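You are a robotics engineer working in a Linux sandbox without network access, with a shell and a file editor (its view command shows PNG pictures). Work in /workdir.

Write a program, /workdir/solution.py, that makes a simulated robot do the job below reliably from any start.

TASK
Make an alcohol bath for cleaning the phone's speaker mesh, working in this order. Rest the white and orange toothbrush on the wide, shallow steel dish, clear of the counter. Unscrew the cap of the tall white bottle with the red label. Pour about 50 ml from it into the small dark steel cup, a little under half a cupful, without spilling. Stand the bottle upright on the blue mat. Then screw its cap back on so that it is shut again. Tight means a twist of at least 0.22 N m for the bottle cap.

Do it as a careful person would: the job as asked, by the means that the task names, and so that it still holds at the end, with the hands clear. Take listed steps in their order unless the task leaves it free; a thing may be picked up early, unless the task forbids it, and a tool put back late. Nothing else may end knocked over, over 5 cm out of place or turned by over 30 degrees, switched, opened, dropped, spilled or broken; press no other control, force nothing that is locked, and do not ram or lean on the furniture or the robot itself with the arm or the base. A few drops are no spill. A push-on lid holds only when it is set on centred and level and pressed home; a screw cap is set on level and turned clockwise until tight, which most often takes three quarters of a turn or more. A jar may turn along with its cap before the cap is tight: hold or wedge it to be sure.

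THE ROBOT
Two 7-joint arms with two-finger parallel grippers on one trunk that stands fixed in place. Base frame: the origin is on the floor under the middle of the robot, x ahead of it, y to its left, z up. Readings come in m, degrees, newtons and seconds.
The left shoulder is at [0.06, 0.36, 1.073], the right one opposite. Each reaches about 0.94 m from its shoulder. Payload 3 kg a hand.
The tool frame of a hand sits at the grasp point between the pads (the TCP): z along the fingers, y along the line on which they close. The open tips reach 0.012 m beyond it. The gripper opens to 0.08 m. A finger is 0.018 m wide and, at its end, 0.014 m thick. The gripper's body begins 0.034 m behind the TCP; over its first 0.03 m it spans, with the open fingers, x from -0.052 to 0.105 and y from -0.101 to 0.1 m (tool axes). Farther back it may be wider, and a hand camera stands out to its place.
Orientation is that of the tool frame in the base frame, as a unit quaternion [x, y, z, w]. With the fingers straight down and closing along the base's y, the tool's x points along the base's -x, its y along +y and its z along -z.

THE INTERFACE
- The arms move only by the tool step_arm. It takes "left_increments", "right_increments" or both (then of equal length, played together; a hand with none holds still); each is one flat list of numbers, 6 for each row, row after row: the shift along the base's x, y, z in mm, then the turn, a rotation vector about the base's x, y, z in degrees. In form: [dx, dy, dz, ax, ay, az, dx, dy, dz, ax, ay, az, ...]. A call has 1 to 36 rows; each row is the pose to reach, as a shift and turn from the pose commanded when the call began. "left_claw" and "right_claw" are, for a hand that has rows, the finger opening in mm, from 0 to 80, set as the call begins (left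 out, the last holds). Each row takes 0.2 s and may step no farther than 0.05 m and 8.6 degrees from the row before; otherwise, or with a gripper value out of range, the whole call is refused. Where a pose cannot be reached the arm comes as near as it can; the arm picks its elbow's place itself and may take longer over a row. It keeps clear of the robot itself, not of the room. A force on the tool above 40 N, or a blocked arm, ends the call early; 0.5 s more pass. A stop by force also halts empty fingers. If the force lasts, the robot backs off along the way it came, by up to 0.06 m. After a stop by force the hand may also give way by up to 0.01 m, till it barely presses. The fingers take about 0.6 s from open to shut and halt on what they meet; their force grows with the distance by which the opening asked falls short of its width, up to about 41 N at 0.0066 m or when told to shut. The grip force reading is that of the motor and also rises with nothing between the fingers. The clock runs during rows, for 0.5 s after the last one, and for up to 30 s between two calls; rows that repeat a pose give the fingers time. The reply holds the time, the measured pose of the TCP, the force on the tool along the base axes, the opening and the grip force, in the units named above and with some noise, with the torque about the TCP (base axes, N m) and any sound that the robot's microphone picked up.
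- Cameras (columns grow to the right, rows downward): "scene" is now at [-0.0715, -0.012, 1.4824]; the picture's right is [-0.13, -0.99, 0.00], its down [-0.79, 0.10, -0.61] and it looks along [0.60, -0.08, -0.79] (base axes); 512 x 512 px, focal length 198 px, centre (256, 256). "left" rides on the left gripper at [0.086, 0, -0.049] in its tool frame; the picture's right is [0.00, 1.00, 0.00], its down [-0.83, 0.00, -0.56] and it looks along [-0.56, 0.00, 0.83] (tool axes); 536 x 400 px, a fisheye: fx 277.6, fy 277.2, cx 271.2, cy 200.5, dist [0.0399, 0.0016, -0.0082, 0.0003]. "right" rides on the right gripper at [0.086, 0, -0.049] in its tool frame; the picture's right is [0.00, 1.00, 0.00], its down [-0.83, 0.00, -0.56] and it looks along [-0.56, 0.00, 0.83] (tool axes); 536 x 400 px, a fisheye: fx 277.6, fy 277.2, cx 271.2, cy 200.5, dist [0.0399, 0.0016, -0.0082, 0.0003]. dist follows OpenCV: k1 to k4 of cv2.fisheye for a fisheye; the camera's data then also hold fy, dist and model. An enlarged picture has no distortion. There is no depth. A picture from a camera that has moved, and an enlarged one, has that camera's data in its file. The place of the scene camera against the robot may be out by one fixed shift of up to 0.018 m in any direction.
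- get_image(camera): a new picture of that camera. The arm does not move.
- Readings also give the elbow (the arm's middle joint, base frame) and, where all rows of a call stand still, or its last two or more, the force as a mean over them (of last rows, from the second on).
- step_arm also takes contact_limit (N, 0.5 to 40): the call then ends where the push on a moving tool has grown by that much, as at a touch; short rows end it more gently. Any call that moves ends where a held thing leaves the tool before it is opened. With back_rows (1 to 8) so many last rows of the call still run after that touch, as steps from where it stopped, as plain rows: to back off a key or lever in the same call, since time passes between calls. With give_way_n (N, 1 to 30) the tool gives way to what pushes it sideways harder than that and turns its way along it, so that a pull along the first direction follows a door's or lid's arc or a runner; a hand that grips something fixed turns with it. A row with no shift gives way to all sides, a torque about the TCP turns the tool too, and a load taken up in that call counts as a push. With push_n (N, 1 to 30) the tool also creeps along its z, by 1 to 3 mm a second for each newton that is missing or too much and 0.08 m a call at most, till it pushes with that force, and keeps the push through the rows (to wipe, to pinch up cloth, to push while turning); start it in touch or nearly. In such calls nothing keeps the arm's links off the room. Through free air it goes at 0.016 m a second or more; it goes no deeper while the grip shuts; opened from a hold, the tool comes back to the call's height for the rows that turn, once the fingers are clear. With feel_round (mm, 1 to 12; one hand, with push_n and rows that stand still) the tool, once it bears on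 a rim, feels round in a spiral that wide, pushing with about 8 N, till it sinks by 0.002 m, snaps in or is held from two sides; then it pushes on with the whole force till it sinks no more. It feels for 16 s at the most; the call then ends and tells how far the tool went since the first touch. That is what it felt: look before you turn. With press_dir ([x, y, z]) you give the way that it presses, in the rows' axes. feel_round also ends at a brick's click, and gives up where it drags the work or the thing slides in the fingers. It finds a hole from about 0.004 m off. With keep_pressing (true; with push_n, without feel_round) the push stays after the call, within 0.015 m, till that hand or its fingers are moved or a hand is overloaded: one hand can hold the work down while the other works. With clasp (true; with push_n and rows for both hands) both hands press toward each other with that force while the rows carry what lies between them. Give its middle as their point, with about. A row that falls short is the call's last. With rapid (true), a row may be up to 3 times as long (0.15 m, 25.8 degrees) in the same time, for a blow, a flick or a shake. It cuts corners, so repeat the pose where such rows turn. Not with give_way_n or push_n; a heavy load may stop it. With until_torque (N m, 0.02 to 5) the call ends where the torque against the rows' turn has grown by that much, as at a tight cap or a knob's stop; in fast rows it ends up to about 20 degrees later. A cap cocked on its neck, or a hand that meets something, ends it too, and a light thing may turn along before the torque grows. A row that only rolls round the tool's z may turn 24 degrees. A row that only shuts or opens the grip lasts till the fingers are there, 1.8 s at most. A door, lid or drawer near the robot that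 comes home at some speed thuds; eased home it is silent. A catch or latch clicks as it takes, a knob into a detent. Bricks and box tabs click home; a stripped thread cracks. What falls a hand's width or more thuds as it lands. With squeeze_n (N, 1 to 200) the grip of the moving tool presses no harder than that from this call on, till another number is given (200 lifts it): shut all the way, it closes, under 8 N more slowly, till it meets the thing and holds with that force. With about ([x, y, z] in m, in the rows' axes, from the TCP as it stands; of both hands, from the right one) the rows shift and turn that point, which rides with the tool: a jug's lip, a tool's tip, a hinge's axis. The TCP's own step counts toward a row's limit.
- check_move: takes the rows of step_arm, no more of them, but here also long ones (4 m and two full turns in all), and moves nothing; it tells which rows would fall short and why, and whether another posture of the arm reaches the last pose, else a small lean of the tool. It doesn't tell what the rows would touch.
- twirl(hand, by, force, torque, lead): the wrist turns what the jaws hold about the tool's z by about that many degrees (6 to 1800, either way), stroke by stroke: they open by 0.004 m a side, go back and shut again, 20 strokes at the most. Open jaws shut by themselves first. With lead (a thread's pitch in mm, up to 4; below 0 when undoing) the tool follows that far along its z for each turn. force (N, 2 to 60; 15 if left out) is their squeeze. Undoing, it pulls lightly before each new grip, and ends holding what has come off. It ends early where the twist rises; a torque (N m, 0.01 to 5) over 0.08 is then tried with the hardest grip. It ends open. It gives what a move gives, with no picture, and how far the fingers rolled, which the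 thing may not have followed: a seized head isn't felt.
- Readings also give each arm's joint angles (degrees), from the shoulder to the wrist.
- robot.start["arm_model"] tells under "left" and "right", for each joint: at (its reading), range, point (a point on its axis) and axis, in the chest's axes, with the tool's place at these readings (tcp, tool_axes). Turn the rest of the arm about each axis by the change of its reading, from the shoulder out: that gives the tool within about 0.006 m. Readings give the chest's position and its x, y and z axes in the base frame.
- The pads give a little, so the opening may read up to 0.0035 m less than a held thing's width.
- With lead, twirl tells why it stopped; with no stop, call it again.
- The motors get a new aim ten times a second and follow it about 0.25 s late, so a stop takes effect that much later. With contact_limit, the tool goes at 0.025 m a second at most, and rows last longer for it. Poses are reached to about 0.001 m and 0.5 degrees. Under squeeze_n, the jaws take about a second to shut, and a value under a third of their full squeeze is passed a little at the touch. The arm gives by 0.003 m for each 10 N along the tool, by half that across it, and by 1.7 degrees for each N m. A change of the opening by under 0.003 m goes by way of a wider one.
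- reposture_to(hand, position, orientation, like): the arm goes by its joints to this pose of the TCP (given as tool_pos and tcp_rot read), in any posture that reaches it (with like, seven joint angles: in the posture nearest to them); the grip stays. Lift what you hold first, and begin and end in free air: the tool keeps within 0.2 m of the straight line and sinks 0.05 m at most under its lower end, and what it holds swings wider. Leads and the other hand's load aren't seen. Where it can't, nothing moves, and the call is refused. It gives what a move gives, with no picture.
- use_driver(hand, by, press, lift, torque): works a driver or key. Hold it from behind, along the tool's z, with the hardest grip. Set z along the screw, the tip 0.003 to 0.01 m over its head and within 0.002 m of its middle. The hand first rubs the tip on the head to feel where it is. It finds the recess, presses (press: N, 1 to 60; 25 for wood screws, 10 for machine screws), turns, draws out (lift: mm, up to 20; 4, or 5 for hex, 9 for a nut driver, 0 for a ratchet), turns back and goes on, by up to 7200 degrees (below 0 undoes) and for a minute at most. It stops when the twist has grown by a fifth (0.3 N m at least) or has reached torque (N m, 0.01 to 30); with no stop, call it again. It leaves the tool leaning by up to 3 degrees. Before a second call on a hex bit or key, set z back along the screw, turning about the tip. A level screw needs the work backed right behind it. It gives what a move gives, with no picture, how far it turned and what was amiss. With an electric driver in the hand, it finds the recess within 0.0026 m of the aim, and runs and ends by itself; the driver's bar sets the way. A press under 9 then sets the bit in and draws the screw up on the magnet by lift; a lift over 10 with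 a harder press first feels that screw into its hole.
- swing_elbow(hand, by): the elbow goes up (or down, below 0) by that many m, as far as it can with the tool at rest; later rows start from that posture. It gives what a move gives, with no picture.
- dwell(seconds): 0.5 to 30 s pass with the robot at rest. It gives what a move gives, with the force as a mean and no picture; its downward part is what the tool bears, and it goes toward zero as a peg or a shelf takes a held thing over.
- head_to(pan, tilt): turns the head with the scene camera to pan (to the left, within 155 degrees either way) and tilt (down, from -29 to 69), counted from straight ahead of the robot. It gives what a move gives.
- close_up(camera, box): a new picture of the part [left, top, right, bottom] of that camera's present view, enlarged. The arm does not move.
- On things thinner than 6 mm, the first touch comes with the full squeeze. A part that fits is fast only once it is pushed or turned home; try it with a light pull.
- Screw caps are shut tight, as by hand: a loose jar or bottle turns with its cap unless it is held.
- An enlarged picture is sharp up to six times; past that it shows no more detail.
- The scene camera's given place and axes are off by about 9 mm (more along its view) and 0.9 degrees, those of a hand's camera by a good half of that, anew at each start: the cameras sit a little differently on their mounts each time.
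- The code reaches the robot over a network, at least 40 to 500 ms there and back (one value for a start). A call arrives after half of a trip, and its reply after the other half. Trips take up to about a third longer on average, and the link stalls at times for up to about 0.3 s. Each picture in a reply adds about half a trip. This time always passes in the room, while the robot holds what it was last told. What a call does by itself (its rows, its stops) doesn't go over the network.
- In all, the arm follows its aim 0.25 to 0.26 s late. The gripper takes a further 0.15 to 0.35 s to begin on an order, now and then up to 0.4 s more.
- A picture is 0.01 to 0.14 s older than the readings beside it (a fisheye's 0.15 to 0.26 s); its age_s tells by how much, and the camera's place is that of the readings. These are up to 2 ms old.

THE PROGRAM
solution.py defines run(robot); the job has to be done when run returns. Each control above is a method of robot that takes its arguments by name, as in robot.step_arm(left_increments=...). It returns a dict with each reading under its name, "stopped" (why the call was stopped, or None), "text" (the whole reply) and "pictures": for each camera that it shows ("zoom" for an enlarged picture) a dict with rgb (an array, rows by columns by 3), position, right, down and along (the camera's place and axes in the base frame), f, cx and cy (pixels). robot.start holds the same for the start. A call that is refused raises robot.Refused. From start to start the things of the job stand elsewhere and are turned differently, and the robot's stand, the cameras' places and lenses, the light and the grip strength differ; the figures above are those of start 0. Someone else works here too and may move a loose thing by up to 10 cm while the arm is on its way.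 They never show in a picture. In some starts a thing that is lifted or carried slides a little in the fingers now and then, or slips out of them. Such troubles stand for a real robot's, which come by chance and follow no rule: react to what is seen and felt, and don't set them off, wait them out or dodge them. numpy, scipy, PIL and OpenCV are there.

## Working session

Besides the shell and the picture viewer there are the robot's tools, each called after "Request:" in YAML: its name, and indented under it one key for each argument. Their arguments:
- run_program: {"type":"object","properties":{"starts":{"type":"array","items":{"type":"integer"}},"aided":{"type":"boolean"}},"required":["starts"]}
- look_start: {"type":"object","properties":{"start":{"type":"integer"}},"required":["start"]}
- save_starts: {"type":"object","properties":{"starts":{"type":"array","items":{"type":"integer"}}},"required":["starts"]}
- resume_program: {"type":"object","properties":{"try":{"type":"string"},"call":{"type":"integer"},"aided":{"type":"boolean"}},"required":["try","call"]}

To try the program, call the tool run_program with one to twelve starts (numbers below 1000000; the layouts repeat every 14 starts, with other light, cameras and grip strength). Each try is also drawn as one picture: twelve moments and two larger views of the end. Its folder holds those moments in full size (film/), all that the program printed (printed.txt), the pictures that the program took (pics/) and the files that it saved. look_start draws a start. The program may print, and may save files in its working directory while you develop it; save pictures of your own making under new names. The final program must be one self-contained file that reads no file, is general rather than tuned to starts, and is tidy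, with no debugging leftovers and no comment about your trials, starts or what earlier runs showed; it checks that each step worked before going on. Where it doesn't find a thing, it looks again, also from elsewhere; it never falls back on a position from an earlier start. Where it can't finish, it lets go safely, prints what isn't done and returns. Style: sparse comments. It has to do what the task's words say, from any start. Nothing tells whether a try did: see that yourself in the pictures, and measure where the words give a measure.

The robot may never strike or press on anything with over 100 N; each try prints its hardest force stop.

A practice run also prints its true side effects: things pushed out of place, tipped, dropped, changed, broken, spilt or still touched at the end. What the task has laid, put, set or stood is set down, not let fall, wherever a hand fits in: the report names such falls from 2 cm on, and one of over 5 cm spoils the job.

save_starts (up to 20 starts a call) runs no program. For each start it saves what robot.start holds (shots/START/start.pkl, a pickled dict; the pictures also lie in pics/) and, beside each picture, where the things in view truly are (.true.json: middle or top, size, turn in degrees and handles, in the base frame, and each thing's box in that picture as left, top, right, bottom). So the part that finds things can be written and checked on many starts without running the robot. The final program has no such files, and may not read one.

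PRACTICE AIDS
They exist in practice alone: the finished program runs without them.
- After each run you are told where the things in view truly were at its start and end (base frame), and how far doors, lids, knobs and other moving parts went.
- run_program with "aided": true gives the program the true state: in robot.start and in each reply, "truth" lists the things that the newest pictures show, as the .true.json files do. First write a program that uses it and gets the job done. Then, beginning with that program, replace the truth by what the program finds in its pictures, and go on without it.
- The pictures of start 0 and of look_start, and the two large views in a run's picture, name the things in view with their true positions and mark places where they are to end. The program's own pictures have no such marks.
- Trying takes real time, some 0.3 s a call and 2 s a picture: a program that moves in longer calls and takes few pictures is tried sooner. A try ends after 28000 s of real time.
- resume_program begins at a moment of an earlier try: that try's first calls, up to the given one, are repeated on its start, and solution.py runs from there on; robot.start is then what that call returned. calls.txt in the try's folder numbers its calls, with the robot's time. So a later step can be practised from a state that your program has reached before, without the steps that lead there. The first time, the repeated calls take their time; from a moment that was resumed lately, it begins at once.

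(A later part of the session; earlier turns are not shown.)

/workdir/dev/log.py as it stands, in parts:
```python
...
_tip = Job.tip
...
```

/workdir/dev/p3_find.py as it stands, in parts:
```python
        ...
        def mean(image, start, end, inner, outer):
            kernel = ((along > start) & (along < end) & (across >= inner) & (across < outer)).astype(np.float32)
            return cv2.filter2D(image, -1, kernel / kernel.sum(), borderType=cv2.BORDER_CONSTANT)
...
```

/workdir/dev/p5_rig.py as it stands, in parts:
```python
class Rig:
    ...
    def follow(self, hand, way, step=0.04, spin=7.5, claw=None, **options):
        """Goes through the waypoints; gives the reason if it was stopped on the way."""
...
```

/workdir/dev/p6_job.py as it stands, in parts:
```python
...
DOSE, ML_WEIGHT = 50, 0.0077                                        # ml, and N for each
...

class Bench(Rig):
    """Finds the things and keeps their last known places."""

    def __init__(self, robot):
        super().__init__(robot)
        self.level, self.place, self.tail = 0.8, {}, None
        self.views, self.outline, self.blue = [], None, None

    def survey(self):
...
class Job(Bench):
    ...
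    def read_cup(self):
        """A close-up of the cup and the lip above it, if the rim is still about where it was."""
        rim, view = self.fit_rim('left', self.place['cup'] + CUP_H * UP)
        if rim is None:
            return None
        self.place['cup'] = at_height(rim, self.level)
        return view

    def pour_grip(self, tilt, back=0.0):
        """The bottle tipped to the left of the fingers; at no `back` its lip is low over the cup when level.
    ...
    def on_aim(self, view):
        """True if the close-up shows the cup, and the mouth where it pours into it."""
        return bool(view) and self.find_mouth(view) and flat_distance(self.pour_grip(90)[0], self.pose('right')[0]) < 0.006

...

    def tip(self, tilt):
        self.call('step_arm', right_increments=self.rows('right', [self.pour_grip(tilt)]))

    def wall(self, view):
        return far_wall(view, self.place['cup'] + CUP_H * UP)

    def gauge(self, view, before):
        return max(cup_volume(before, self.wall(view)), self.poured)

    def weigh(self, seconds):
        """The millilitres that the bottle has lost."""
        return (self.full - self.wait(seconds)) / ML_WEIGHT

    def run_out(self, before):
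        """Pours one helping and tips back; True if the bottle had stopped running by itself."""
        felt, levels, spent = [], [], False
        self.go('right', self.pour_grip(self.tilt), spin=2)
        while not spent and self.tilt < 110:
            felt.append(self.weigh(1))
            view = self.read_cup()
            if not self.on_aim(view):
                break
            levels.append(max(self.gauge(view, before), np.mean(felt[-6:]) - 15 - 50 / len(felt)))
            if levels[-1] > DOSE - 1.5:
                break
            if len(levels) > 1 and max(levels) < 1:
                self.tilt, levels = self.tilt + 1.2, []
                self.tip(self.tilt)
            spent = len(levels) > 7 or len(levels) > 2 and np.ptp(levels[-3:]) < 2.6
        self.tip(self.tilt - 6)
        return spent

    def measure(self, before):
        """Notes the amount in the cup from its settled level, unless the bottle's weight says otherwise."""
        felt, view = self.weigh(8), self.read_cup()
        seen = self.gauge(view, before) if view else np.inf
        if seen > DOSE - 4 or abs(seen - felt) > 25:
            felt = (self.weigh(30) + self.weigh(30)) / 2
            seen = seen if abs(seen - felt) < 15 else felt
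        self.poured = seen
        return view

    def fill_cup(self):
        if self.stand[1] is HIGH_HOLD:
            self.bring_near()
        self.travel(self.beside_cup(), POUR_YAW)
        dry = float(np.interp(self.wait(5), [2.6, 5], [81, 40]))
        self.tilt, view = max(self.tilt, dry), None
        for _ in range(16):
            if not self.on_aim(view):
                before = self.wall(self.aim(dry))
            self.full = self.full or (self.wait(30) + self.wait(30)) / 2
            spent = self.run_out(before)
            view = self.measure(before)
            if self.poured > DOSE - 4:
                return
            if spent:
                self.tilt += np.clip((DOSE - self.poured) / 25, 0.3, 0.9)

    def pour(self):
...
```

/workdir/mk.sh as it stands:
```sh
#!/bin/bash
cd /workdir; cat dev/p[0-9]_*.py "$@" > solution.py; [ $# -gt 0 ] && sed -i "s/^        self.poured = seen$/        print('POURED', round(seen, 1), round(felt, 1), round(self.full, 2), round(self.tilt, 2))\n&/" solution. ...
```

```bash
cd /workdir && sed -n 262,305p dev/p6_job.py; cat dev/p5_rig.py; cat dev/log.py dev/tail.py dev/flow.py
```

```text
        p = p - distance * r[:, 2]
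        self.go('right', (p, r), (at_height(p, self.level + 0.27), r), step=0.025)

    def held_foot(self):
        p, r = self.pose('right')
        return p + r @ self.hold

    def work_spot(self):
        """A bare place on the counter where the left hand reaches the cap and the right one fits low."""
        grid = Grid(*BENCH, 0.005)
        points = grid.points(self.level)
        rims = [self.place[name] + radius * spokes(UP, 12)
                for name, radius in (('bottle', BOTTLE_R + 0.006), ('cup', CUP_R), ('dish', DISH_R))]
        cost = 4 * clutter_map(self.views, grid, self.level) + np.linalg.norm(points - self.place['bottle'], axis=-1)
        cost += 50 * np.maximum(BOTTLE_R - depth_in(points, np.vstack([self.outline] + rims)), 0)
        cost += 50 * np.maximum(BOTTLE_R + 0.008 + depth_in(points, self.outline), 0)
        cost += 20 * np.maximum(np.linalg.norm((points - SHOULDERS['left'])[..., :2], axis=-1) - CAP_REACH, 0)
        for spot, _ in grid.peaks(-cost, self.level, 40, 0.008):
            for yaw in range(50, 20, -5):
                if not self.cup_in_way(spot, yaw) and flat_distance(spot, self.place['cup']) > 0.1:
                    return spot, yaw
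        raise Trouble('there is no free place to open the bottle')

    def check_bottle(self):
        """Notes where the bottle sits in the fingers."""
        if not self.holds_bottle():
            raise Slipped('the bottle slipped out of the fingers')
        hold, score = fit_grip(self.look('right'), *self.pose('right'))
        if score > 0.38:
            self.hold = hold
        if self.sound_grip and (-self.hold[0] > min(0.045 - self.stand[1][0], 0.135) or self.hold[2] > 0.0105):
            self.sound_grip = False
            raise Slipped('the bottle kept sliding in the fingers')

    def handle(self, step):
        """Does a step with the bottle, and begins it again with a new grip after a slip."""
        for attempt in range(6):
            try:
                if attempt and self.holds_bottle():
                    self.put_back()
                elif attempt:
                    self.place['bottle'] = at_height(self.held_foot(), self.level)
                    self.park()
                    self.back_out(0.07)
class Rig:
    """Moves and pictures, with the latest readings at hand."""

    def __init__(self, robot):
        self.robot, self.state = robot, robot.start
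        self.mount = {'left': np.zeros(6), 'right': np.zeros(6)}
        self.lens = {hand: (robot.start['pictures'][hand], self.pose(hand)) for hand in self.mount}

    def call(self, name, **arguments):
        reply = getattr(self.robot, name)(**arguments)
        if 'left_tool_pos' in reply:
            self.state = reply
        return reply

    def pose(self, hand):
        return np.array(self.state[hand + '_tool_pos']), Rotation.from_quat(self.state[hand + '_tcp_rot']).as_matrix()

    def width(self, hand):
        return self.state[hand + '_gripper_width']

    def wait(self, seconds):
        """Rests, and gives the weight that the right hand bore meanwhile."""
        return -self.call('dwell', seconds=seconds)['right_mean force'][2]

    def rows(self, hand, poses):
        p, r = self.pose(hand)
        return [round(float(x), 3) for q, s in poses for x in (*(q - p) * 1000, *rotvec(s @ r.T))]

    def course(self, hand, way, step, spin, count=None):
        """Poses through the waypoints that set off and arrive gently; None keeps a place or a rotation."""
        poses = [self.pose(hand)]
        for p, r in way:
            p0, r0 = poses[-1]
            p, r = p0 if p is None else np.array(p, float), r0 if r is None else r
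            sweep = wrist_yaw(r) - wrist_yaw(r0)
            if hand == 'left' and abs(sweep) > 150:
                poses.append(((p0 + p) / 2, turn(UP, sweep / 2) @ r0))
            poses.append((p, r))
        turns = [rotvec(b[1] @ a[1].T) for a, b in zip(poses, poses[1:])]
        lengths = [max(np.linalg.norm(b[0] - a[0]) / step, np.linalg.norm(t) / spin, 1e-6)
                   for a, b, t in zip(poses, poses[1:], turns)]
        marks = np.r_[0, np.cumsum(lengths)]
        count = count or int(np.ceil(marks[-1] + min(marks[-1], 2)))
        pace = np.minimum(np.minimum(np.arange(count), np.arange(count)[::-1]) + 1, 3)
        course = []
        for s in np.cumsum(pace) / pace.sum() * marks[-1]:
            i = min(np.searchsorted(marks, s), len(lengths)) - 1
            part = (s - marks[i]) / lengths[i]
            course.append((poses[i][0] + part * (poses[i + 1][0] - poses[i][0]),
                           Rotation.from_rotvec(turns[i] * part, degrees=True).as_matrix() @ poses[i][1]))
        return course

    def follow(self, hand, way, step=0.04, spin=7.5, claw=None, **options):
        """Goes through the waypoints; gives the reason if it was stopped on the way."""
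        course = self.course(hand, way, step, spin)
        if claw is not None:
            options[hand + '_claw'] = claw
        while course:
            start = self.pose(hand)[1]
            wide = [i for i, (_, r) in enumerate(course) if np.linalg.norm(rotvec(r @ start.T)) > 160]
            count = min([34] + wide)
            part, course = course[:count], course[count:]
            reply = self.call('step_arm', **{hand + '_increments': self.rows(hand, part + part[-1:] * 2)}, **options)
            if reply['stopped']:
                return reply['stopped']
            miss, skew = self.error(hand, *part[-1])
            if miss > 0.012 or skew > 4:
                return f'fell short by {miss * 1000:.0f} mm and {skew:.0f} degrees'
        return None

    def error(self, hand, p, r):
        now = self.pose(hand)
        return np.linalg.norm(now[0] - p), np.linalg.norm(rotvec(now[1] @ r.T))

    def go(self, hand, *way, **options):
        stopped = self.follow(hand, way, **options)
        if stopped:
            raise Trouble(f'the {hand} arm did not arrive ({stopped})')

    def go_both(self, left, right):
        goals = {'left': left, 'right': right}
        count = max(len(self.course(hand, [goal], 0.04, 7.5)) for hand, goal in goals.items())
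        courses = {hand: self.course(hand, [goal], 0.04, 7.5, min(count, 33)) for hand, goal in goals.items()}
        self.call('step_arm', **{hand + '_increments': self.rows(hand, c + c[-1:] * 3) for hand, c in courses.items()})

    def trim(self, hand, p, r):
        """Takes out what a move left over."""
        for _ in range(3):
            miss, skew = self.error(hand, p, r)
            if miss < 0.0006 and skew < 0.4:
                return
            self.go(hand, (p, r))

    def repose(self, hand, p, r, like):
        reply = self.call('reposture_to', hand=hand, position=[float(x) for x in p],
                          orientation=Rotation.from_matrix(r).as_quat().tolist(), like=like)
        if reply['stopped']:
            raise Trouble(f'the {hand} arm could not change its posture ({reply["stopped"]})')

    def grip(self, hand, opening, **options):
        self.call('step_arm', **{hand + '_increments': [0] * 18, hand + '_claw': opening}, **options)
        return self.width(hand)

    def still(self, hand, name, **arguments):
        """A picture taken with the hand at rest."""
        before = self.camera(hand).data
        for _ in range(4):
            picture = self.call(name, camera=hand, **arguments)['pictures']['zoom' if arguments else hand]
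            if np.linalg.norm(picture['position'] - before['position']) < 0.0012:
                break
            before = picture
            self.wait(1)
        return picture

    def look(self, hand):
        return View(self.still(hand, 'get_image'), hand, self.mount[hand])

    def camera(self, hand):
        """The hand's camera where it is now, with its first picture in place of a new one."""
        (picture, (p0, r0)), (p, r) = self.lens[hand], self.pose(hand)
        moved = {k: r @ r0.T @ picture[k] for k in ('right', 'down', 'along')}
        moved['position'] = p + r @ r0.T @ (picture['position'] - p0)
        return View({**picture, **moved}, hand, self.mount[hand])

    def zoom(self, hand, point, size):
        """A close-up, about `size` m wide, round the point."""
        camera = self.camera(hand)
        height, width = camera.rgb.shape[:2]
        half = min(max(size / 2 * camera.f[0] / np.linalg.norm(point - camera.eye), 22), height / 2 - 1)
        x, y = np.clip(camera.project(point), half, [width - half, height - half])
        box = [int(x - half), int(y - half), int(x + half), int(y + half)]
        return View(self.still(hand, 'close_up', box=box), hand, self.mount[hand])


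import functools, traceback, time
np.set_printoptions(precision=4, suppress=True, linewidth=220)
T0 = time.time()
LOG = {'n': 0, 'truth': {}}
NAMES = {'brush': 'toothbrush', 'dish': 'steel parts dish', 'bottle': 'alcohol bottle', 'cup': 'steel rinse cup', 'mat': 'silicone repair mat', 'cap': 'bottle cap'}
def short(x):
    if isinstance(x, np.ndarray): return str(x.round(4)) if x.size < 8 else 'arr'
    if isinstance(x, (tuple, list)): return '(' + ','.join(short(v) for v in x[:6]) + ')'
    if isinstance(x, (float, np.floating)): return f'{x:.4f}'
    return str(x)[:60]
def true(name):
    t = LOG['truth'].get(NAMES[name]); return None if t is None else (t.get('centre'), t.get('tilt'), t.get('yaw'))
def logged(name):
    f = globals()[name]
    def g(*a, **k):
        r = f(*a, **k); print(f'   [{LOG["n"]}] {name}', short(r)); return r
    globals()[name] = g
for n in ['calibrate', 'find_brush', 'find_rings', 'find_bottle', 'fit_bottle', 'find_ring', 'cup_volume', 'orange_in_dish', 'fit_grip'] + globals().get('MORE_LOGS', []):
    if n in globals(): logged(n)
_call = Rig.call
def call(self, name, **a):
    r = _call(self, name, **a); LOG['n'] += 1
    for t in r.get('truth') or []:
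        o = LOG.setdefault('shown', {}).get(t['name'])
        if t['name'] in NAMES.values() and (o is None or np.linalg.norm(np.array(o['centre']) - t['centre']) > 0.0015):
            LOG['shown'][t['name']] = t
            if o: print('   TRUE', t['name'], t['centre'], 'tilt', t.get('tilt'))
        LOG['truth'][t['name']] = t
    if name == 'get_image':
        h = a['camera']; p, R = self.pose(h); 0 and print('   CAM', h, ((r['pictures'][h]['position'] - p) @ R * 1000).round(1), ((r['pictures'][h]['position'] - p - R @ CAMERA) * 1000).round(1))
    if 'left_tool_pos' in r:
        hands = [h for h in ('left', 'right') if a.get('hand') == h or h + '_increments' in a]
        for h in hands:
            print(f'{LOG["n"]} {r["clock"]:.0f}s R{time.time() - T0:.0f} {name} {h[0]}', r[h + '_tool_pos'], 'q', [round(x) for x in r[h + '_joint angles']], 'F', r[h + '_force'], 'w', r[h + '_gripper_width'], r['stopped'] or '')
        if name == 'twirl' or 'feel_round' in a: print('   TEXT', r['text'].split('head pan')[-1].replace('\n', ' | '))
        if name == 'dwell': print(f'{LOG["n"]} dwell', a['seconds'], r['right_mean force'], r['left_mean force'])
        snd = [l for l in r['text'].split('\n') if re.search('sound|thud|click|crack|hear', l, re.I)]
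        if snd: print('   SOUND', snd)
    return r
import re
Rig.call = call
_spot = Bench.spot
def spot(self, name, *a):
    r = _spot(self, name, *a); t = true(name)
    print(f'  SPOT {name}', r, short(self.place.get(name)), 'true', t, 'ERR', None if not (t and r) else ((self.place[name][:2] - t[0][:2]) * 1000).round(1)); return r
Bench.spot = spot
def method_logged(name):
    f = getattr(Job, name)
    def g(self, *a, **k):
        print(f'>> {name}', short(a)); r = f(self, *a, **k); print(f'<< {name}', short(r)); return r
    setattr(Job, name, g)
for n in [k for k, v in vars(Job).items() if callable(v) and not k.startswith('_') and k not in
          ('side_grip', 'cup_in_way', 'easy_yaw', 'brush_grip', 'dish_grip', 'held_foot', 'holds_bottle', 'holds_cap', 'pour_grip', 'check_bottle', 'read_cup', 'on_aim', 'gauge', 'beside_cup', 'wall', 'weigh', 'find_mouth')] + ['seek']:
    method_logged(n)

_check = Job.check_bottle
def check(self):
    try: _check(self)
    except Slipped as e: print('   SLIPPED', e); raise
    finally:
        t = LOG['truth'].get('alcohol bottle'); p, r = self.pose('right')
        print(f'   GRIP {-self.hold[0]:.3f} true {0.093 + (p - t["centre"]) @ r[:, 0] if t else 0:.3f} depth {self.hold[2]:.3f} true {(t["centre"] - p) @ r[:, 2] if t else 0:.3f}')
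Job.check_bottle = check

_tip = Job.tip
def tip(self, t):
    _tip(self, t); print('   REACHED', round(float(np.degrees(np.arccos(self.pose('right')[1][2, 0]))), 2))
Job.tip = tip
_gauge = Job.gauge
def gauge(self, *a):
    print('   AT', round(float(np.degrees(np.arccos(self.pose('right')[1][2, 0]))), 2)); return _gauge(self, *a)
Job.gauge = gauge
import sys
_run = run
def run(robot):
    for t in robot.start.get('truth') or []: LOG['truth'][t['name']] = t
    try: _run(robot)
    except Exception: traceback.print_exc(file=sys.stdout)
    print('=' * 3000)
import re,glob,sys
for f in sorted(glob.glob(f'/workdir/runs/{sys.argv[1]}*/printed.txt')):
    out=[]; at=None
    for l in open(f):
        if l.startswith('>> tip ('): out.append('@%.2f'%float(l.split('(')[1].split(')')[0])); at=None
        elif l.startswith('   AT'):
            a=float(l.split()[1])
            if at is None or abs(a-at)>0.1: out.append(f'[{a}]'); at=a
        elif 'cup_volume' in l: out.append(str(round(float(l.split()[-1]))))
        elif l.startswith('POURED'): out.append('P('+l.split()[2]+')')
    s=' '.join(out).replace(') ',')\n      '); m=re.search('@8[67]',s); s=s[m.start() if m else 0:]
    print(f.split('/')[-2],s)
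```

```bash
cd /workdir && cat dev/p1_geom.py dev/p2_view.py
```

```text
"""Alcohol bath: brush into the dish, bottle opened, 50 ml poured, bottle stood on the mat and shut.

The right hand holds the bottle from the side. The left hand moves the brush, works the cap
and watches the pour. All places come from the hand cameras, which are calibrated first.
"""
import cv2
import numpy as np
from scipy import ndimage
from scipy.optimize import least_squares
from scipy.spatial import ConvexHull
from scipy.spatial.transform import Rotation

UP = np.array([0.0, 0.0, 1.0])
CAMERA = np.array([0.086, 0.0, -0.049])     # hand camera in the tool frame
SIGHT = np.array([-0.56, 0.0, 0.83])

# Sizes of the things, in m.
BOTTLE_R, BOTTLE_H, MOUTH_R = 0.0362, 0.186, 0.01235
PROFILE = [0.135, 0.146, 0.152, 0.160, 0.168], [BOTTLE_R, 0.0338, 0.0303, 0.0243, 0.0136]   # height, radius
CAP_R, CAP_H, CAP_TOP = 0.0164, 0.019, 0.189
CUP_R, CUP_H = 0.0313, 0.052
CUP_FLOOR, CUP_FLOOR_R, CUP_TAPER = 0.002, 0.0269, 0.065
DISH_R, DISH_H = 0.074, 0.042
BRUSH_PATCH, MAT_H = 0.066, 0.004           # from the brush's waist to its orange tail


class Trouble(Exception):
    """A step failed and could not be put right."""


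class Slipped(Trouble):
    """The bottle has left the fingers or sits badly in them."""


def unit(v):
    return np.asarray(v, float) / np.linalg.norm(v, axis=-1, keepdims=True)


def turn(axis, degrees):
    return Rotation.from_rotvec(unit(axis) * np.radians(degrees)).as_matrix()


def rotvec(matrix):
    return Rotation.from_matrix(matrix).as_rotvec(degrees=True)


def heading(degrees):
    return np.array([np.cos(np.radians(degrees)), np.sin(np.radians(degrees)), 0.0])


def bearing(v):
    return float(np.degrees(np.arctan2(v[1], v[0])))


def at_height(p, z):
    return np.array([p[0], p[1], z], float)


def flat_distance(a, b):
    return float(np.hypot(a[0] - b[0], a[1] - b[1]))


def fingers_down(yaw, lean=0.0):
    """Camera on the side opposite to `yaw`; a positive lean lifts the camera."""
    return turn(UP, yaw) @ turn([0, 1, 0], lean) @ np.diag([-1.0, 1.0, -1.0])


def wrist_yaw(rotation):
    """The yaw of `fingers_down`, counted the way that the wrist has room to turn."""
    return (bearing(rotation[:, 1]) + 150) % 360 - 240


def fingers_level(yaw, roll=0.0):
    """Fingers level toward `yaw`, camera on top; a positive roll tips a held bottle to their right."""
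    return turn(heading(yaw), roll) @ fingers_down(yaw + 180, 90)


def viewpoint(target, rotation, distance):
    return np.asarray(target) - rotation @ (CAMERA + distance * SIGHT), rotation


class View:
    """A picture with its camera; `mount` is the camera's error (shift, rotation vector) in its own axes."""

    def __init__(self, picture, hand, mount):
        self.data, self.hand = picture, hand
        self.rgb = picture['rgb'].astype(np.float32)
        self.f = np.array([picture['f'], picture.get('fy', picture['f'])])
        self.centre = np.array([picture['cx'], picture['cy']]) - 0.5
        self.dist = picture['dist'] if picture.get('model') == 'fisheye' else None
        self.remount(mount)

    def remount(self, mount):
        u, _, vt = np.linalg.svd(np.column_stack([self.data[k] for k in ('right', 'down', 'along')]))
        self.eye = self.data['position'] + u @ vt @ mount[:3]
        self.axes = u @ vt @ Rotation.from_rotvec(mount[3:]).as_matrix()

    def _warp(self, t):
        k = self.dist
        return t * (1 + t**2 * (k[0] + t**2 * (k[1] + t**2 * (k[2] + t**2 * k[3]))))

    def project(self, points):
        c = (np.asarray(points, float) - self.eye) @ self.axes
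        if self.dist is None:
            scale = 1 / np.maximum(c[..., 2], 1e-6)
        else:
            r = np.hypot(c[..., 0], c[..., 1]) + 1e-12
            scale = self._warp(np.minimum(np.arctan2(r, c[..., 2]), 1.5)) / r
        return c[..., :2] * scale[..., None] * self.f + self.centre

    def rays(self, pixels):
        n = (np.asarray(pixels, float) - self.centre) / self.f
        if self.dist is not None:
            d = np.linalg.norm(n, axis=-1, keepdims=True) + 1e-12
            t = d
            for _ in range(6):
                t = t * d / self._warp(t)
            n = n * np.tan(t) / d
        return unit(np.concatenate([n, np.ones_like(n[..., :1])], -1)) @ self.axes.T

    def covers(self, pixels, fingers=True):
        """False outside the picture and where the hand's own fingers may be."""
        h, w = self.rgb.shape[:2]
        x, y = pixels[..., 0], pixels[..., 1]
        inside = (x > 1) & (x < w - 2) & (y > 1) & (y < h - 2)
        if self.dist is not None:
            inside &= (y < np.interp(abs(x - self.centre[0]), [45, 46, 75, 76], [385, 345, 345, 255])) | (not fingers)
            inside &= np.linalg.norm((pixels - self.centre) / self.f, axis=-1) < 1.03
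        return inside

    def sample(self, pixels, image=None):
        image = self.rgb if image is None else image
        p = np.clip(pixels, -10, 2000).astype(np.float32).reshape(-1, pixels.shape[-2], 2)
        out = cv2.remap(image, p[..., 0], p[..., 1], cv2.INTER_LINEAR, borderMode=cv2.BORDER_REPLICATE)
        return out.reshape(pixels.shape[:-1] + image.shape[2:])

    def plan(self, grid, z, fingers=True):
        """The picture laid flat on the level z, and where that is valid."""
        pixels = self.project(grid.points(z))
        return self.sample(pixels), self.covers(pixels, fingers)


class Grid:
    """A level raster: rows along x, columns along y."""

    def __init__(self, low, high, step):
        self.low, self.step = np.array(low[:2], float), step
        self.shape = tuple(np.ceil((np.array(high[:2]) - self.low) / step).astype(int))

    @classmethod
    def around(cls, point, reach, step):
        return cls(np.array(point[:2]) - reach, np.array(point[:2]) + reach, step)

    def place(self, cells, z):
        xy = self.low + np.asarray(cells, float) * self.step
        return np.concatenate([xy, np.full_like(xy[..., :1], z)], -1)

    def points(self, z):
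        return self.place(np.moveaxis(np.indices(self.shape), 0, -1), z)

    def peaks(self, score, z, count, apart):
        score, found = score.copy(), []
        for _ in range(count):
            cell = np.unravel_index(np.argmax(score), score.shape)
            found.append((self.place(cell, z), float(score[cell])))
            cv2.circle(score, (int(cell[1]), int(cell[0])), int(apart / self.step), -1e3, -1)
        return found


def blur(image, sigma):
    return cv2.GaussianBlur(image, (0, 0), sigma)


def texture(view, grid, z, sigma):
    image, valid = view.plan(grid, z)
    grey = np.sqrt(image.mean(2) + 4)
    return blur(grey, 0.8) - blur(grey, sigma), valid


def counter_level(views, middle):
    """The level at which the views agree best."""
    grid = Grid.around(middle, 0.25, 0.004)

    def agreement(z):
        maps = [texture(v, grid, z, 4) for v in views]
        maps = [np.clip(t, -1, 1) * valid for t, valid in maps]
        return sum((a * b).sum() for i, a in enumerate(maps) for b in maps[:i])
    return max(np.arange(0.70, 0.90, 0.008), key=agreement)


def calibrate(views, middle, level):
    """The camera's mount error and the counter's level, from patches seen in several views."""
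    grid, half, search = Grid.around(middle, 0.33, 0.00125), 10, 14
    mount = np.zeros(6)
    for _ in range(2):
        maps = [texture(v, grid, level, 5) for v in views]
        usable = [ndimage.minimum_filter(valid, 2 * half + 9, mode='constant') for _, valid in maps]
        mask = usable[0].astype(np.uint8)
        edge = half + search + 1
        mask[:edge], mask[-edge:], mask[:, :edge], mask[:, -edge:] = 0, 0, 0, 0
        corners = cv2.goodFeaturesToTrack(maps[0][0], 400, 0.004, 9, mask=mask, blockSize=9)
        tracks = []
        for c, r in corners.reshape(-1, 2).astype(int):
            patch = maps[0][0][r - half:r + half + 1, c - half:c + half + 1]
            track = np.full((len(views), 2), np.nan)
            track[0] = r, c
            for i in range(1, len(views)):
                window = maps[i][0][r - edge + 1:r + edge, c - edge + 1:c + edge]
                match = cv2.matchTemplate(window, patch, cv2.TM_CCOEFF_NORMED)
                a, b = np.unravel_index(np.argmax(match), match.shape)
                if usable[i][r, c] and match[a, b] > 0.8 and 0 < min(a, b) and max(a, b) < 2 * search:
                    track[i] = (r + a - search + crest(*match[a - 1:a + 2, b]),
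                                c + b - search + crest(*match[a, b - 1:b + 2]))
            if np.isfinite(track[:, 0]).sum() >= 3:
                tracks.append(track)
        if len(tracks) < 25:
            return None
        tracks = np.array(tracks)
        seen = np.isfinite(tracks[..., 0])
        cells = np.where(seen[..., None], tracks, tracks[:, :1])
        pixels = [v.project(grid.place(cells[:, i], level)) for i, v in enumerate(views)]

        def meet(m):
            for v in views:
                v.remount(m)
            rays = np.stack([v.rays(p) for v, p in zip(views, pixels)], 1)
            across = (np.eye(3) - rays[..., None] * rays[..., None, :]) * seen[..., None, None]
            eyes = np.array([v.eye for v in views])
            points = np.linalg.solve(across.sum(1), np.einsum('nvij,vj->ni', across, eyes)[..., None])[..., 0]
            return points, np.einsum('nvij,nvj->nvi', across, points[:, None] - eyes)

        def misses(m):
            return np.r_[meet(m)[1][seen].ravel() * 1000, m[:3] * 20, m[3:] * 10]
        mount = least_squares(misses, mount, loss='cauchy', f_scale=0.25, x_scale=0.005).x
        points, miss = meet(mount)
        good = np.linalg.norm(miss, axis=2).max(1) < 0.0009
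        if good.sum() < max(20, 0.3 * len(good)):
            return None
        level = float(np.percentile(points[good, 2], 20))
    return mount, level


def crest(a, b, c):
    """Offset of the top of the parabola through three neighbours."""
    return np.clip(0.5 * (a - c) / np.minimum(a - 2 * b + c, -1e-9), -1, 1)
```

```bash
cd /workdir && cat dev/p3_find.py dev/p4_fit.py; python3 dev/flow.py 027 | cut -c1-600
```

```text
def ring_map(view, grid, z, radius):
    """How well the edges on the level z follow a circle round each cell (0 to 1), and the share in view."""
    image, valid = view.plan(grid, z, fingers=False)
    grey = blur(np.log(image.mean(2) + 15), 0.8)
    gr, gc = np.gradient(grey)
    slope = (gr + 1j * gc) ** 2
    slope = slope / (abs(slope) + 0.015 ** 2) * valid
    n = int(radius / grid.step) + 5
    offset = np.add.outer(np.arange(-n, n + 1), 1j * np.arange(-n, n + 1))
    ring = np.exp(-0.5 * ((abs(offset) - radius / grid.step) / 1.2) ** 2)
    ring /= ring.sum()
    wave = ring * np.exp(2j * np.angle(offset))

    def sweep(a, kernel):
        return cv2.filter2D(a.astype(np.float32), -1, kernel.astype(np.float32), borderType=cv2.BORDER_CONSTANT)
    return sweep(slope.real, wave.real) + sweep(slope.imag, wave.imag), sweep(valid, ring)


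def find_rings(views, grid, z, radius, count=3):
    maps = [ring_map(v, grid, z, radius) for v in views]
    score = sum(m for m, _ in maps) / np.maximum(sum(s for _, s in maps), 0.5 * len(views) + 0.3)
    return grid.peaks(score, z, count, radius)


def whiteness(view):
    return np.log(blur(0.6 * view.rgb.min(2) + 0.4 * view.rgb.max(2), 0.7) + 15)


def find_bottle(views, grid, level):
    """The foot whose two flanks best part something white from something darker, and how well (0 to 1)."""
    feet, total, count = grid.points(level), 0, 0
    for view in views:
        white = whiteness(view)
        lit = np.median(white) + 0.35
        away = (feet - view.eye) * [1, 1, 0]
        far = np.maximum(np.linalg.norm(away, axis=-1, keepdims=True), 1e-6)
        sine = np.minimum(BOTTLE_R / far, 1)
        for side in (-1, 1):
            out = (side * np.sqrt(1 - sine**2) * np.cross(away, UP) - sine * away) / far
            for h in np.arange(0.015, 0.14, 0.02):
                inner, outer = (view.project(feet + h * UP + r * out) for r in (BOTTLE_R - 0.007, BOTTLE_R + 0.007))
                seen = view.covers(inner) & view.covers(outer) & (sine[..., 0] < 0.7)
                a, b = view.sample(inner, white), view.sample(outer, white)
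                total = total + seen * np.clip(np.minimum(a - b, 2 * (a - lit)) / 0.5, -0.5, 1)
                count = count + seen
    return grid.peaks(total / np.maximum(count, 7 * len(views) + 4), level, 1, BOTTLE_R)[0]


def colours(image):
    """Soft masks of the mat's blue, the brush's orange, and white."""
    r, g, b = np.moveaxis(image + 8, -1, 0)
    top, low = image.max(-1) + 8, image.min(-1) + 8
    blue = (np.minimum(g, b) > 1.45 * r) & (g > 0.6 * b) & (b > 0.75 * g) & (g > 60)
    hue = (g - b) / np.maximum(r - b, 1)
    orange = np.clip((r / b - 1.3) / 0.5, 0, 1) * (hue > 0.24) * (hue < 0.62) * (r > 80)
    white = np.clip((low / top - 0.6) / 0.15, 0, 1) * np.clip((low - 75) / 40, 0, 1)
    return blue, orange.astype(np.float32), white.astype(np.float32)


def mean_plan(views, grid, z, feature):
    plans = [v.plan(grid, z) for v in views]
    return sum(feature(image) * valid for image, valid in plans) / np.maximum(sum(valid for _, valid in plans), 1)


def find_brush(views, grid, level):
    """The brush's middle, the way to its tail and the match (0 to 1): orange tail, orange and white waist, white neck."""
    z = level + 0.011
    orange = mean_plan(views, grid, z, lambda image: colours(image)[1]).astype(np.float32)
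    white = mean_plan(views, grid, z, lambda image: colours(image)[2]).astype(np.float32)
    body = np.minimum(orange + white, 1)
    n = int(0.1 / grid.step)
    offset = np.moveaxis(np.indices((2 * n + 1, 2 * n + 1)) - n, 0, -1) * grid.step

    def match(angle):
        along, across = offset @ heading(angle)[:2], abs(offset @ heading(angle + 90)[:2])

        def mean(image, start, end, inner, outer):
            kernel = ((along > start) & (along < end) & (across >= inner) & (across < outer)).astype(np.float32)
            return cv2.filter2D(image, -1, kernel / kernel.sum(), borderType=cv2.BORDER_CONSTANT)
        line = mean(body, -0.085, 0.09, 0, 0.005) - mean(body, -0.085, 0.09, 0.011, 0.018)
        tail = mean(orange, 0.04, 0.085, 0, 0.005) - mean(orange, -0.085, -0.04, 0, 0.005)
        neck = np.minimum(mean(white, -0.07, -0.04, 0, 0.005), mean(white, 0.01, 0.035, 0, 0.005))
        return grid.peaks(np.minimum(line * 0.7 + tail * 0.3, 3 * np.minimum(tail, neck)), z, 1, 0.01)[0] + (angle,)
    middle, score, angle = max((match(a) for a in range(0, 360, 6)), key=lambda m: m[1])

    offset = (grid.points(z) - middle)[..., :2]
    along, across = offset @ heading(angle)[:2], offset @ heading(angle + 90)[:2]
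    near = (abs(along) < 0.085) & (abs(across) < 0.012) & (body > 0.4)
    patch = orange * (along > 0.028) * (along < 0.11) * (abs(across) < 0.012)
    if near.sum() < 30 or patch.sum() < 10:
        return middle, heading(angle), 0.0
    axis = np.linalg.svd(offset[near] - offset[near].mean(0), full_matrices=False)[2][0]
    axis *= np.sign(axis @ heading(angle)[:2])
    waist = np.tensordot(patch, offset) @ axis / patch.sum() - BRUSH_PATCH
    beside = offset[near & (abs(offset @ axis - waist) < 0.02)]
    if len(beside) == 0:
        return middle, heading(angle), 0.0
    centre = beside.mean(0) + axis * (waist - beside.mean(0) @ axis)
    return middle + np.r_[centre, 0], np.r_[axis, 0], score


def orange_in_dish(views, dish):
    """The area and the height of the orange on which the views agree within the dish's rim."""
    grid = Grid.around(dish, DISH_R, 0.0015)
    inside = np.linalg.norm(grid.points(dish[2]) - dish, axis=-1) < DISH_R - 0.005

    def area(height):
        masks = [colours(v.plan(grid, dish[2] + height)[0])[1] for v in views]
        return float((np.min(masks, 0) * inside).sum()) * grid.step**2
    return max((area(height), height) for height in np.arange(0.005, 0.1, 0.005))


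def find_mat(views, grid, level):
    """The mat's outline, and for each cell how far it lies inside bare blue."""
    blue = mean_plan(views, grid, level + MAT_H, lambda image: colours(image)[0]) > 0.5
    labels, count = ndimage.label(ndimage.binary_closing(blue, iterations=1))
    if count == 0:
        return None
    mat = labels == 1 + np.argmax(np.bincount(labels.ravel())[1:])
    if mat.sum() * grid.step**2 < 0.02:
        return None
    outline = cv2.convexHull(np.argwhere(mat).astype(np.int32))[:, 0]
    return grid.place(outline, level), ndimage.distance_transform_edt(mat) * grid.step


def clutter_map(views, grid, level):
    """The share of things other than bare counter under a bottle that stands on each cell."""
    plans = [v.plan(grid, level) for v in views]
    stack = np.array([np.where(valid[..., None], np.log(blur(image, 1) + 10), np.nan) for image, valid in plans])
    seen = np.isfinite(stack[..., 0]).any(0)
    bare = np.nanmedian(stack, axis=(1, 2), keepdims=True)
    change = np.nan_to_num(stack - bare, nan=9)
    shade = change.mean(-1)
    tint = np.linalg.norm(change - shade[..., None], axis=-1)
    odd = (np.maximum(abs(shade - 0.1) / 0.45, tint / 0.13).min(0) > 1) | ~seen
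    n = int((BOTTLE_R + 0.012) / grid.step)
    disc = cv2.getStructuringElement(cv2.MORPH_ELLIPSE, (2 * n + 1, 2 * n + 1)).astype(np.float32)
    return cv2.filter2D(odd.astype(np.float32), -1, disc / disc.sum())


def depth_in(points, corners):
    """How far each point lies inside the corners' convex hull; below zero outside."""
    faces = ConvexHull(corners[:, :2]).equations
    return -(points[..., :2] @ faces[:, :2].T + faces[:, 2]).max(-1)


WALL_HEIGHTS = np.arange(0.040, 0.001, -0.00025)
GLOW = 0.0004       # a white thing looks wider by this much a side


def trace(view, image, points, outward, reach, feature):
    """Rays to the feature that lies within `reach` of each point, along `outward`, and its strength.

    The feature is 'fall' (darker outward), 'rise' or 'line' (thin and bright).
    """
    offsets = np.linspace(-reach, reach, 41)
    pixels = view.project(points[:, None] + offsets[:, None] * outward[:, None])
    step = np.linalg.norm(pixels[:, -1] - pixels[:, 0], axis=1, keepdims=True) / 40 + 1e-6
    along = unit(pixels[:, -1] - pixels[:, 0] + 1e-9)[:, None]
    if feature == 'line':
        response = view.sample(pixels, image) - np.maximum(*(view.sample(pixels + k * along, image) for k in (-4, 4)))
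    else:
        response = view.sample(pixels - 1.2 * along, image) - view.sample(pixels + 1.2 * along, image)
        response = response if feature == 'fall' else -response
    response = response * (1 - 0.5 * (offsets / reach) ** 2)
    best = np.clip(np.argmax(response, 1), 1, 39)
    rows = np.arange(len(points))
    shift = crest(*(response[rows, best + k] for k in (-1, 0, 1)))
    found = pixels[rows, best] + along[:, 0] * step * shift[:, None]
    h, w = image.shape
    inside = (found > 3).all(1) & (found < [w - 4, h - 4]).all(1)
    return view.rays(found), response[rows, best] * inside


def spokes(axis, count):
    u = unit(np.cross(axis, [1, 0, 0] if abs(axis[0]) < 0.8 else [0, 1, 0]))
    angles = np.linspace(0, 2 * np.pi, count, endpoint=False)[:, None]
    return np.cos(angles) * u + np.sin(angles) * np.cross(axis, u)


def fit_ring(view, centre, radius, feature, reach, axis=UP, moves=np.eye(3)):
    """The centre of a ring, free to shift along `moves`, and the share of the ring that was seen."""
    out, centre, share = spokes(axis, 120), np.array(centre, float), 0.0
    image = np.log(blur(view.rgb.mean(2), 1.0) + 15)
    for span in (reach, reach / 2, 0.0008, 0.0006):
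        rays, strength = trace(view, image, centre + radius * out, out, span, feature)
        rays = rays[strength > 0.03]
        if len(rays) < 30:
            return centre, 0.0

        def misses(shift):
            c = centre + shift @ moves - view.eye
            return (np.linalg.norm(rays * (c @ axis) / (rays @ axis)[:, None] - c, axis=1) - radius) * 1000
        shift = least_squares(lambda x: np.r_[misses(x), 200 * x], np.zeros(len(moves)),
                              loss='soft_l1', f_scale=0.1, x_scale=0.001).x
        share = float(np.sum(abs(misses(shift)) < 0.2 + 10 * radius)) / len(out)
        centre = centre + shift @ moves
    return centre, share


def find_ring(view, centre, radius, feature, reach, axis=UP, moves=np.eye(3)):
    """Like `fit_ring`, for a ring that may lie up to `reach` away along the first two moves."""
    steps = np.arange(-reach, reach + 1e-6, 0.0005)
    centres = centre + np.stack(np.meshgrid(steps, steps), -1).reshape(-1, 2) @ moves[:2]
    out, image = spokes(axis, 32), np.log(blur(view.rgb.mean(2), 1.5) + 15)
    inner, on, outer = (view.sample(view.project(centres[:, None] + (radius + d) * out), image)
                        for d in (-0.0008, 0, 0.0008))
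    response = {'fall': inner - outer, 'rise': outer - inner, 'line': on - np.maximum(inner, outer)}[feature]
    best = centres[np.argmax(np.clip(response, -0.15, 0.15).sum(1))]
    return fit_ring(view, best, radius, feature, 0.0015, axis, moves)


def flanks(eye, foot, axis, heights):
    """Points on both outlines of the bottle, as seen from `eye`, and the way out at each."""
    radii = np.interp(heights, *PROFILE)
    slopes = np.gradient(radii, heights)
    rise = (eye - foot) @ axis
    toward = eye - foot - rise * axis
    far = np.linalg.norm(toward)
    cosine = np.clip((radii - slopes * (heights - rise)) / far, -1, 1)[:, None]
    out = np.vstack([(cosine * toward + side * np.sqrt(1 - cosine**2) * np.cross(axis, toward)) / far
                     for side in (-1, 1)])
    heights, radii, slopes = (np.tile(x, 2)[:, None] for x in (heights, radii, slopes))
    return foot + heights * axis + radii * out, unit(out - slopes * axis)


def fit_bottle(views, foot):
    """The foot of the standing bottle from its flanks, and the share of the worse flank that was seen."""
    images = [whiteness(v) for v in views]
    foot, share = np.array(foot, float), 0.0
    for span in (0.009, 0.004, 0.002):
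        gaps, normals = [], []
        for view, image in zip(views, images):
            points, out = flanks(view.eye, foot, UP, np.linspace(0.012, 0.152, 48))
            rays, strength = trace(view, image, points, out, span, 'fall')
            sight = points - view.eye
            gap = np.sum((rays * np.linalg.norm(sight, axis=1, keepdims=True) - sight) * out, 1) - GLOW
            gaps.append(np.where((strength > 0.06) & (abs(np.sum(unit(sight) * out, 1)) < 0.01), gap, np.nan))
            normals.append(out[:, :2])
        gaps, normals = np.array(gaps), np.array(normals)
        seen = np.isfinite(gaps)
        if seen.sum() < 16:
            return foot, 0.0
        shift = least_squares(lambda x: np.r_[(gaps - normals @ x)[seen] * 1000, 30 * x], np.zeros(2),
                              loss='cauchy', f_scale=0.5, x_scale=0.001).x
        foot[:2] += shift
        share = float((abs(gaps - normals @ shift) < 0.001).reshape(len(views), 2, -1).mean((0, 2)).min())
    return foot, share


def far_wall(view, rim):
    """The cup's far inner wall, unrolled; rows are WALL_HEIGHTS."""
    around = np.array([heading(bearing(rim - view.eye) + a) for a in np.arange(-32, 33)])
    h = WALL_HEIGHTS[:, None, None]
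    points = rim + (h - CUP_H) * UP + (CUP_FLOOR_R + CUP_TAPER * (h - CUP_FLOOR)) * around
    return np.log(view.sample(view.project(points)) + 10)


def cup_volume(empty, wall):
    """Millilitres under the highest line at which the wall differs from the empty cup's."""
    change = np.median(wall - empty, axis=1)
    upper = ndimage.uniform_filter1d(change, 4, axis=0, origin=1)
    edge = np.linalg.norm(upper[5:] - upper[:-5], axis=1)
    rows = np.flatnonzero(edge > 0.05)
    if len(rows) == 0:
        return 0.0
    depth = max(WALL_HEIGHTS[rows[0] + np.argmax(edge[rows[0]:rows[0] + 6]) + 1] - CUP_FLOOR, 0)
    return float(np.pi * (CUP_FLOOR_R + CUP_TAPER * depth / 2) ** 2 * depth * 1e6)


def fit_grip(view, p, r):
    """The held bottle's foot in the tool frame, from the outline of its shoulder, and the match (0 to 1)."""
    image = np.log(blur(view.rgb, 1.5) + 15)

    def match(hold):
        points, out = flanks(view.eye, p + r @ hold, r[:, 0], np.linspace(0.112, 0.182, 36))
        pixels = view.project(points + np.array([-0.003, -0.001, 0.001])[:, None, None] * out)
        seen = view.covers(pixels[2], fingers=False)
        deep, inner, outer = view.sample(pixels, image)
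        edge = np.linalg.norm(inner - outer, axis=-1) - 2 * np.linalg.norm(inner - deep, axis=-1)
        return float(np.sum(np.clip(edge / 0.3, -0.5, 1) * seen) / max(seen.sum(), 30))
    hold = max(np.mgrid[-155:-65:2, -2:3, 0:20:2].reshape(3, -1).T / 1000, key=match)
    hold = max(hold + np.mgrid[-4:5:2, -2:3, -4:5:2].reshape(3, -1).T / 2000, key=match)
    return hold * [1, 0, 1], match(hold)


027_start115 @87.00 [86.98] 0 0 @88.20 [88.43] 2 10 23 35 20 16 23 21 @82.20 [81.89] 25 P(18.8)
      [89.0] 30 35 38 39 41 43 43 @83.10 [83.65] 43 P(46.1)
      [88.68] 44 44 43 @83.40 [84.03] 44 P(38.3)
      [89.26] 46 40 40 @83.70 [83.97] 41 P(53.9)
      [89.77] 50 @84.00 [84.41] 51 P(44.2)
027_start116 @87.00 [87.04] 0 0 @88.20 [87.74] 1 7 12 13 13 @82.20 [82.77] 15 P(20.1)
      [88.85] 20 19 27 25 34 37 38 41 @83.10 [83.03] 41 P(40.9)
      [89.5] 46 50 @83.44 [83.47] 50 P(45.5)
027_start117 @86.70 [86.54] 0 0 @87.90 [87.76] 1 3 9 10 10 @81.90 [82.33] 16 P(5.2)
      [88.55] 23 26 27 29 31 33 34 36 @82.80 [83.0] 37 P(28.6)
      [88.87] 40 41 43 45 46 48 50 @83.34 [83.9] 50 P(44.2)
027_start118 @87.00 [86.75] 0 0 @88.20 [88.1] 4 10 10 12 @82.20 [82.55] 13 P(20.8)
      [88.73] 20 22 22 @83.10 [83.36] 32 P(29.9)
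      [89.82] 40 42 43 45 @83.83 [83.98] 54 P(57.1)
027_start119 @87.00 [87.02] 0 0 @88.20 [88.07] 9 9 10 @82.20 [82.32] 12 P(14.9)
      [88.78] 24 24 35 33 36 40 41 36 @83.10 [83.16] 43 P(44.8)
      [89.38] 43 50 @83.40 [83.52] 43 P(44.8)
      [89.11] 44 44 44 @83.40 [83.85] 51 P(51.3)
027_start120 @87.00 [86.99] 0 0 @88.20 [88.29] 6 19 16 35 34 12 13 12 @82.20 [82.17] 23 P(21.4)
      [89.05] 29 26 28 34 40 42 42 @83.10 [83.55] 43 P(40.9)
      [89.19] 44 14 43 @83.40 [83.71] 41 P(57.8)
      [88.94] 42 41 42 @83.70 [84.31] 42 P(34.4)
      [89.55] 43 42 43 @84.00 [84.07] 43 P(53.9)
      [90.53] 50 @84.30 [84.23] 51 P(57.1)
027_start121 @87.00 [86.69] 0 0 @88.20 [88.43] 0 0 @89.40 [89.48] 12 15 16 20 22 24 22 19 @83.40 [83.23] 38 P(28.6)
      [89.76] 33 45 37 36 40 @83.86 [84.23] 40 P(35.1)
      [89.88] 46 47 49 @84.25 [84.54] 49 P(46.1)
027_start122 @87.00 [86.96] 0 0 @88.20 [88.07] 0 1 @89.40 [89.54] 24 23 34 44 46 48 50 @83.40 [83.47] 51 P(50.6)
027_start123 
027_start124 
027_start125 @87.00 [87.19] 0 0 @88.20 [88.16] 2 10 24 22 50 @82.20 [82.03] 23 P(26.0)
      [88.3] 23 26 28 29 30 @82.20 [82.65] 31 P(33.8)
      [88.58] 33 35 36 37 @82.96 [82.98] 38 P(26.0)
      [89.13] 39 40 41 @83.44 [83.89] 41 P(55.8)
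      [89.75] 46 50 @83.81 [83.98] 52 P(48.7)
027_start126 @87.00 [87.24] 0 0 @88.20 [88.27] 2 11 10 10 @82.20 [82.24] 16 P(22.1)
      [88.38] 18 19 21 21 @83.10 [83.73] 22 P(19.5)
      [89.9] 36 44 48 50 @84.00 [84.1] 51 P(46.1)
```

```bash
cd /workdir && sed -n 294,345p dev/p6_job.py; cat sum.sh; cat dev/cups.py dev/film2.py
```

```text
            raise Slipped('the bottle kept sliding in the fingers')

    def handle(self, step):
        """Does a step with the bottle, and begins it again with a new grip after a slip."""
        for attempt in range(6):
            try:
                if attempt and self.holds_bottle():
                    self.put_back()
                elif attempt:
                    self.place['bottle'] = at_height(self.held_foot(), self.level)
                    self.park()
                    self.back_out(0.07)
                    self.take_bottle()
                return step()
            except Slipped as slip:
                last = slip
        raise last

    def lift(self, height):
        self.go('right', self.side_grip(at_height(self.held_foot(), self.level + height)), step=0.008)
        self.check_bottle()

    def carry(self, foot, yaw):
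        """Moves the upright bottle in stages, and lifts it by as much as it slides."""
        self.yaw, bumps = yaw, 0
        for _ in range(12):
            start, hold = self.held_foot(), self.hold
            part = min(0.2 / max(flat_distance(start, foot), 1e-6), 1)
            stage = at_height(start + part * (foot - start), max(foot[2], start[2] + part * (foot[2] - start[2])))
            way = [self.side_grip(stage)]
            if stage[2] > start[2] + 0.005:
                way.insert(0, (self.pose('right')[0] + (stage[2] - start[2]) * UP, None))
            stopped = self.follow('right', way, step=0.012, spin=2.5, contact_limit=6)
            self.check_bottle()
            if stopped:
                bumps += 1
                foot = foot + 0.01 * UP
            elif part == 1 and self.hold[0] > hold[0] - 0.008:
                return
            if bumps > 3:
                break
        raise Trouble(f'the bottle could not be carried ({stopped})')

    def travel(self, foot, yaw):
        """Carries the bottle there high enough to clear the cup, and round the cup if that lies between."""
        self.tip_up()
        self.park()
        if self.held_foot()[2] < self.level + 0.02:
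            self.lift(OVER_CUP)
        y = self.held_foot()[1]
        way = [self.place['cup'] + 0.125 * heading(a) + OVER_CUP * UP for a in (55, 0)]
        for spot in way if y > foot[1] else way[::-1]:
#!/bin/bash
# sum.sh RUNPREFIX : short account of each try
for d in /workdir/runs/$1*; do echo "## $(basename $d)"; grep -E "^ALL DONE|^Done|^Stopped|^Not done|^A hand|^POURED|SLIPPED|Trouble|Refused|Error|SOUND|fell short|^>> (seek|put_back|unscrew|aim|take_bottle|pick_brush|seat_cap|fetch|put_brush)|left the|blocked|slipp|above 40|TEXT" $d/printed.txt | sed 's/, tilt: \[[^]]*\] |//; s/; the commanded.*//; s/^>> //; s/ ()//; /ALL DONE/!s/ (\[.*//; s/ALL DONE.*poured/DONE/; s/TEXT//; s/fingers rolled: //; s/| strokes.*stopped://; s/it has come off its thread and is still held/off/; s/the twist at the wrist rose to the torque asked for/tight/; s/stopped in row 2 (left hand): it sank and bears again, or is held from two sides/sank/; s/  */ /g' | cut -c1-${W:-150} | tr '\n' ';' ; echo; grep GRIP $d/printed.txt | awk '{a=int($2*1000);b=int($4*1000); if ((a-pa)^2>9||(b-pb)^2>9) {printf "%d/%d ", a, b; pa=a; pb=b}}'; grep TRUE $d/printed.txt | grep 'dish\|cup\|mat' | tr '\n' ';'; echo; done
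import cv2,glob,numpy as np,sys
ims=[]
for d in sorted(glob.glob(f'/workdir/runs/{sys.argv[1]}_*')):
    fs=sorted(glob.glob(d+'/pics/*zoom.png'))
    if len(fs)<8: continue
    im=cv2.imread(fs[-5]); h,w=im.shape[:2]
    im=cv2.resize((255*(im[:int(h*.8),int(w*.1):int(w*.9)]/255.)**0.7).astype(np.uint8)[::-1,::-1],(330,330),interpolation=cv2.INTER_AREA)
    cv2.putText(im,d.split('_')[-1],(3,322),0,0.5,(0,255,255),1); ims.append(im)
while len(ims)%4: ims.append(ims[0]*0)
cv2.imwrite('/workdir/v/a.png',np.vstack([np.hstack(ims[i:i+4]) for i in range(0,len(ims),4)]))
import cv2,glob,numpy as np,sys
run=sys.argv[1]; a,b=int(sys.argv[2]),int(sys.argv[3])
fs=sorted(glob.glob(f'/workdir/runs/{run}/pics/*zoom.png'))[:-4][a:b or None]
ims=[]
for f in fs:
    im=cv2.imread(f); h,w=im.shape[:2]; im=im[int(h*.15):int(h*.75),int(w*.25):int(w*.85)][::-1,::-1]; im=cv2.resize(im,(250,250),interpolation=cv2.INTER_AREA)
    im=(255*(im/255.)**0.7).astype(np.uint8); cv2.putText(im,f[-12:-9],(3,245),0,0.45,(0,255,255),1); ims.append(im)
while len(ims)%6: ims.append(ims[0]*0)
cv2.imwrite('/workdir/v/a.png',np.vstack([np.hstack(ims[i:i+6]) for i in range(0,len(ims),6)]))
```

```bash
cd /workdir && cp -r dev dev_bak_0510 && python3 - <<'E'
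p='dev/p6_job.py'; s=open(p).read()
old=s[s.index("    def tip(self, tilt):"):s.index("    def wall(self, view):")]
s=s.replace(old,'''    def tip(self, tilt, spin=0.5):
        self.follow('right', [self.pour_grip(tilt)], spin=spin)

''')
old=s[s.index("    def run_out(self, before):"):s.index("    def measure(self, before):")]
s=s.replace(old,'''    def run_out(self, before):
        """Pours one helping and tips back; True if the bottle had stopped running by itself."""
        felt, levels, spent = [], [], False
        self.tip(self.tilt)
        while not spent and self.tilt < 110:
            felt.append(self.weigh(1))
            view = self.read_cup()
            if not self.on_aim(view):
                break
            levels.append(max(self.gauge(view, before), np.mean(felt[-6:]) - 15 - 50 / len(felt)))
            if levels[-1] > DOSE - 1.5:
                break
            steady = len(levels) > 2 and np.ptp(levels[-3:]) < 2.6
            dry = len(levels) > 1 and max(levels) < 1
            if dry or steady and 30 < levels[-1] < DOSE - 4:
                self.tilt += 1.2 if dry else tilt_step(levels[-1])
                self.tip(self.tilt)
                levels = []
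            else:
                spent = steady or len(levels) > 7
        self.tip(self.tilt - 4, spin=1.5)
        return spent

''')
s=s.replace("                self.tilt += np.clip((DOSE - self.poured) / 25, 0.3, 0.9)\n","                self.tilt += tilt_step(self.poured)\n")
s=s.replace('''class Bench(Rig):''','''def tilt_step(volume):
    """The degrees by which to tip the bottle further when the cup holds this much."""
    return float(np.clip((DOSE - volume) / 25, 0.4, 0.9))


class Bench(Rig):''')
open(p,'w').write(s)
p='dev/log.py'; s=open(p).read()
s=s.replace("def tip(self, t):\n    _tip(self, t);","def tip(self, t, **k):\n    _tip(self, t, **k);")
open(p,'w').write(s)
E
./mk.sh dev/log.py dev/tail.py; grep -n "ALL DONE" dev/*.py | head
```

```text
1436 solution.py
dev/stages.py:18:        print('ALL DONE', true('cap'), true('bottle'), 'poured', job.poured)
```

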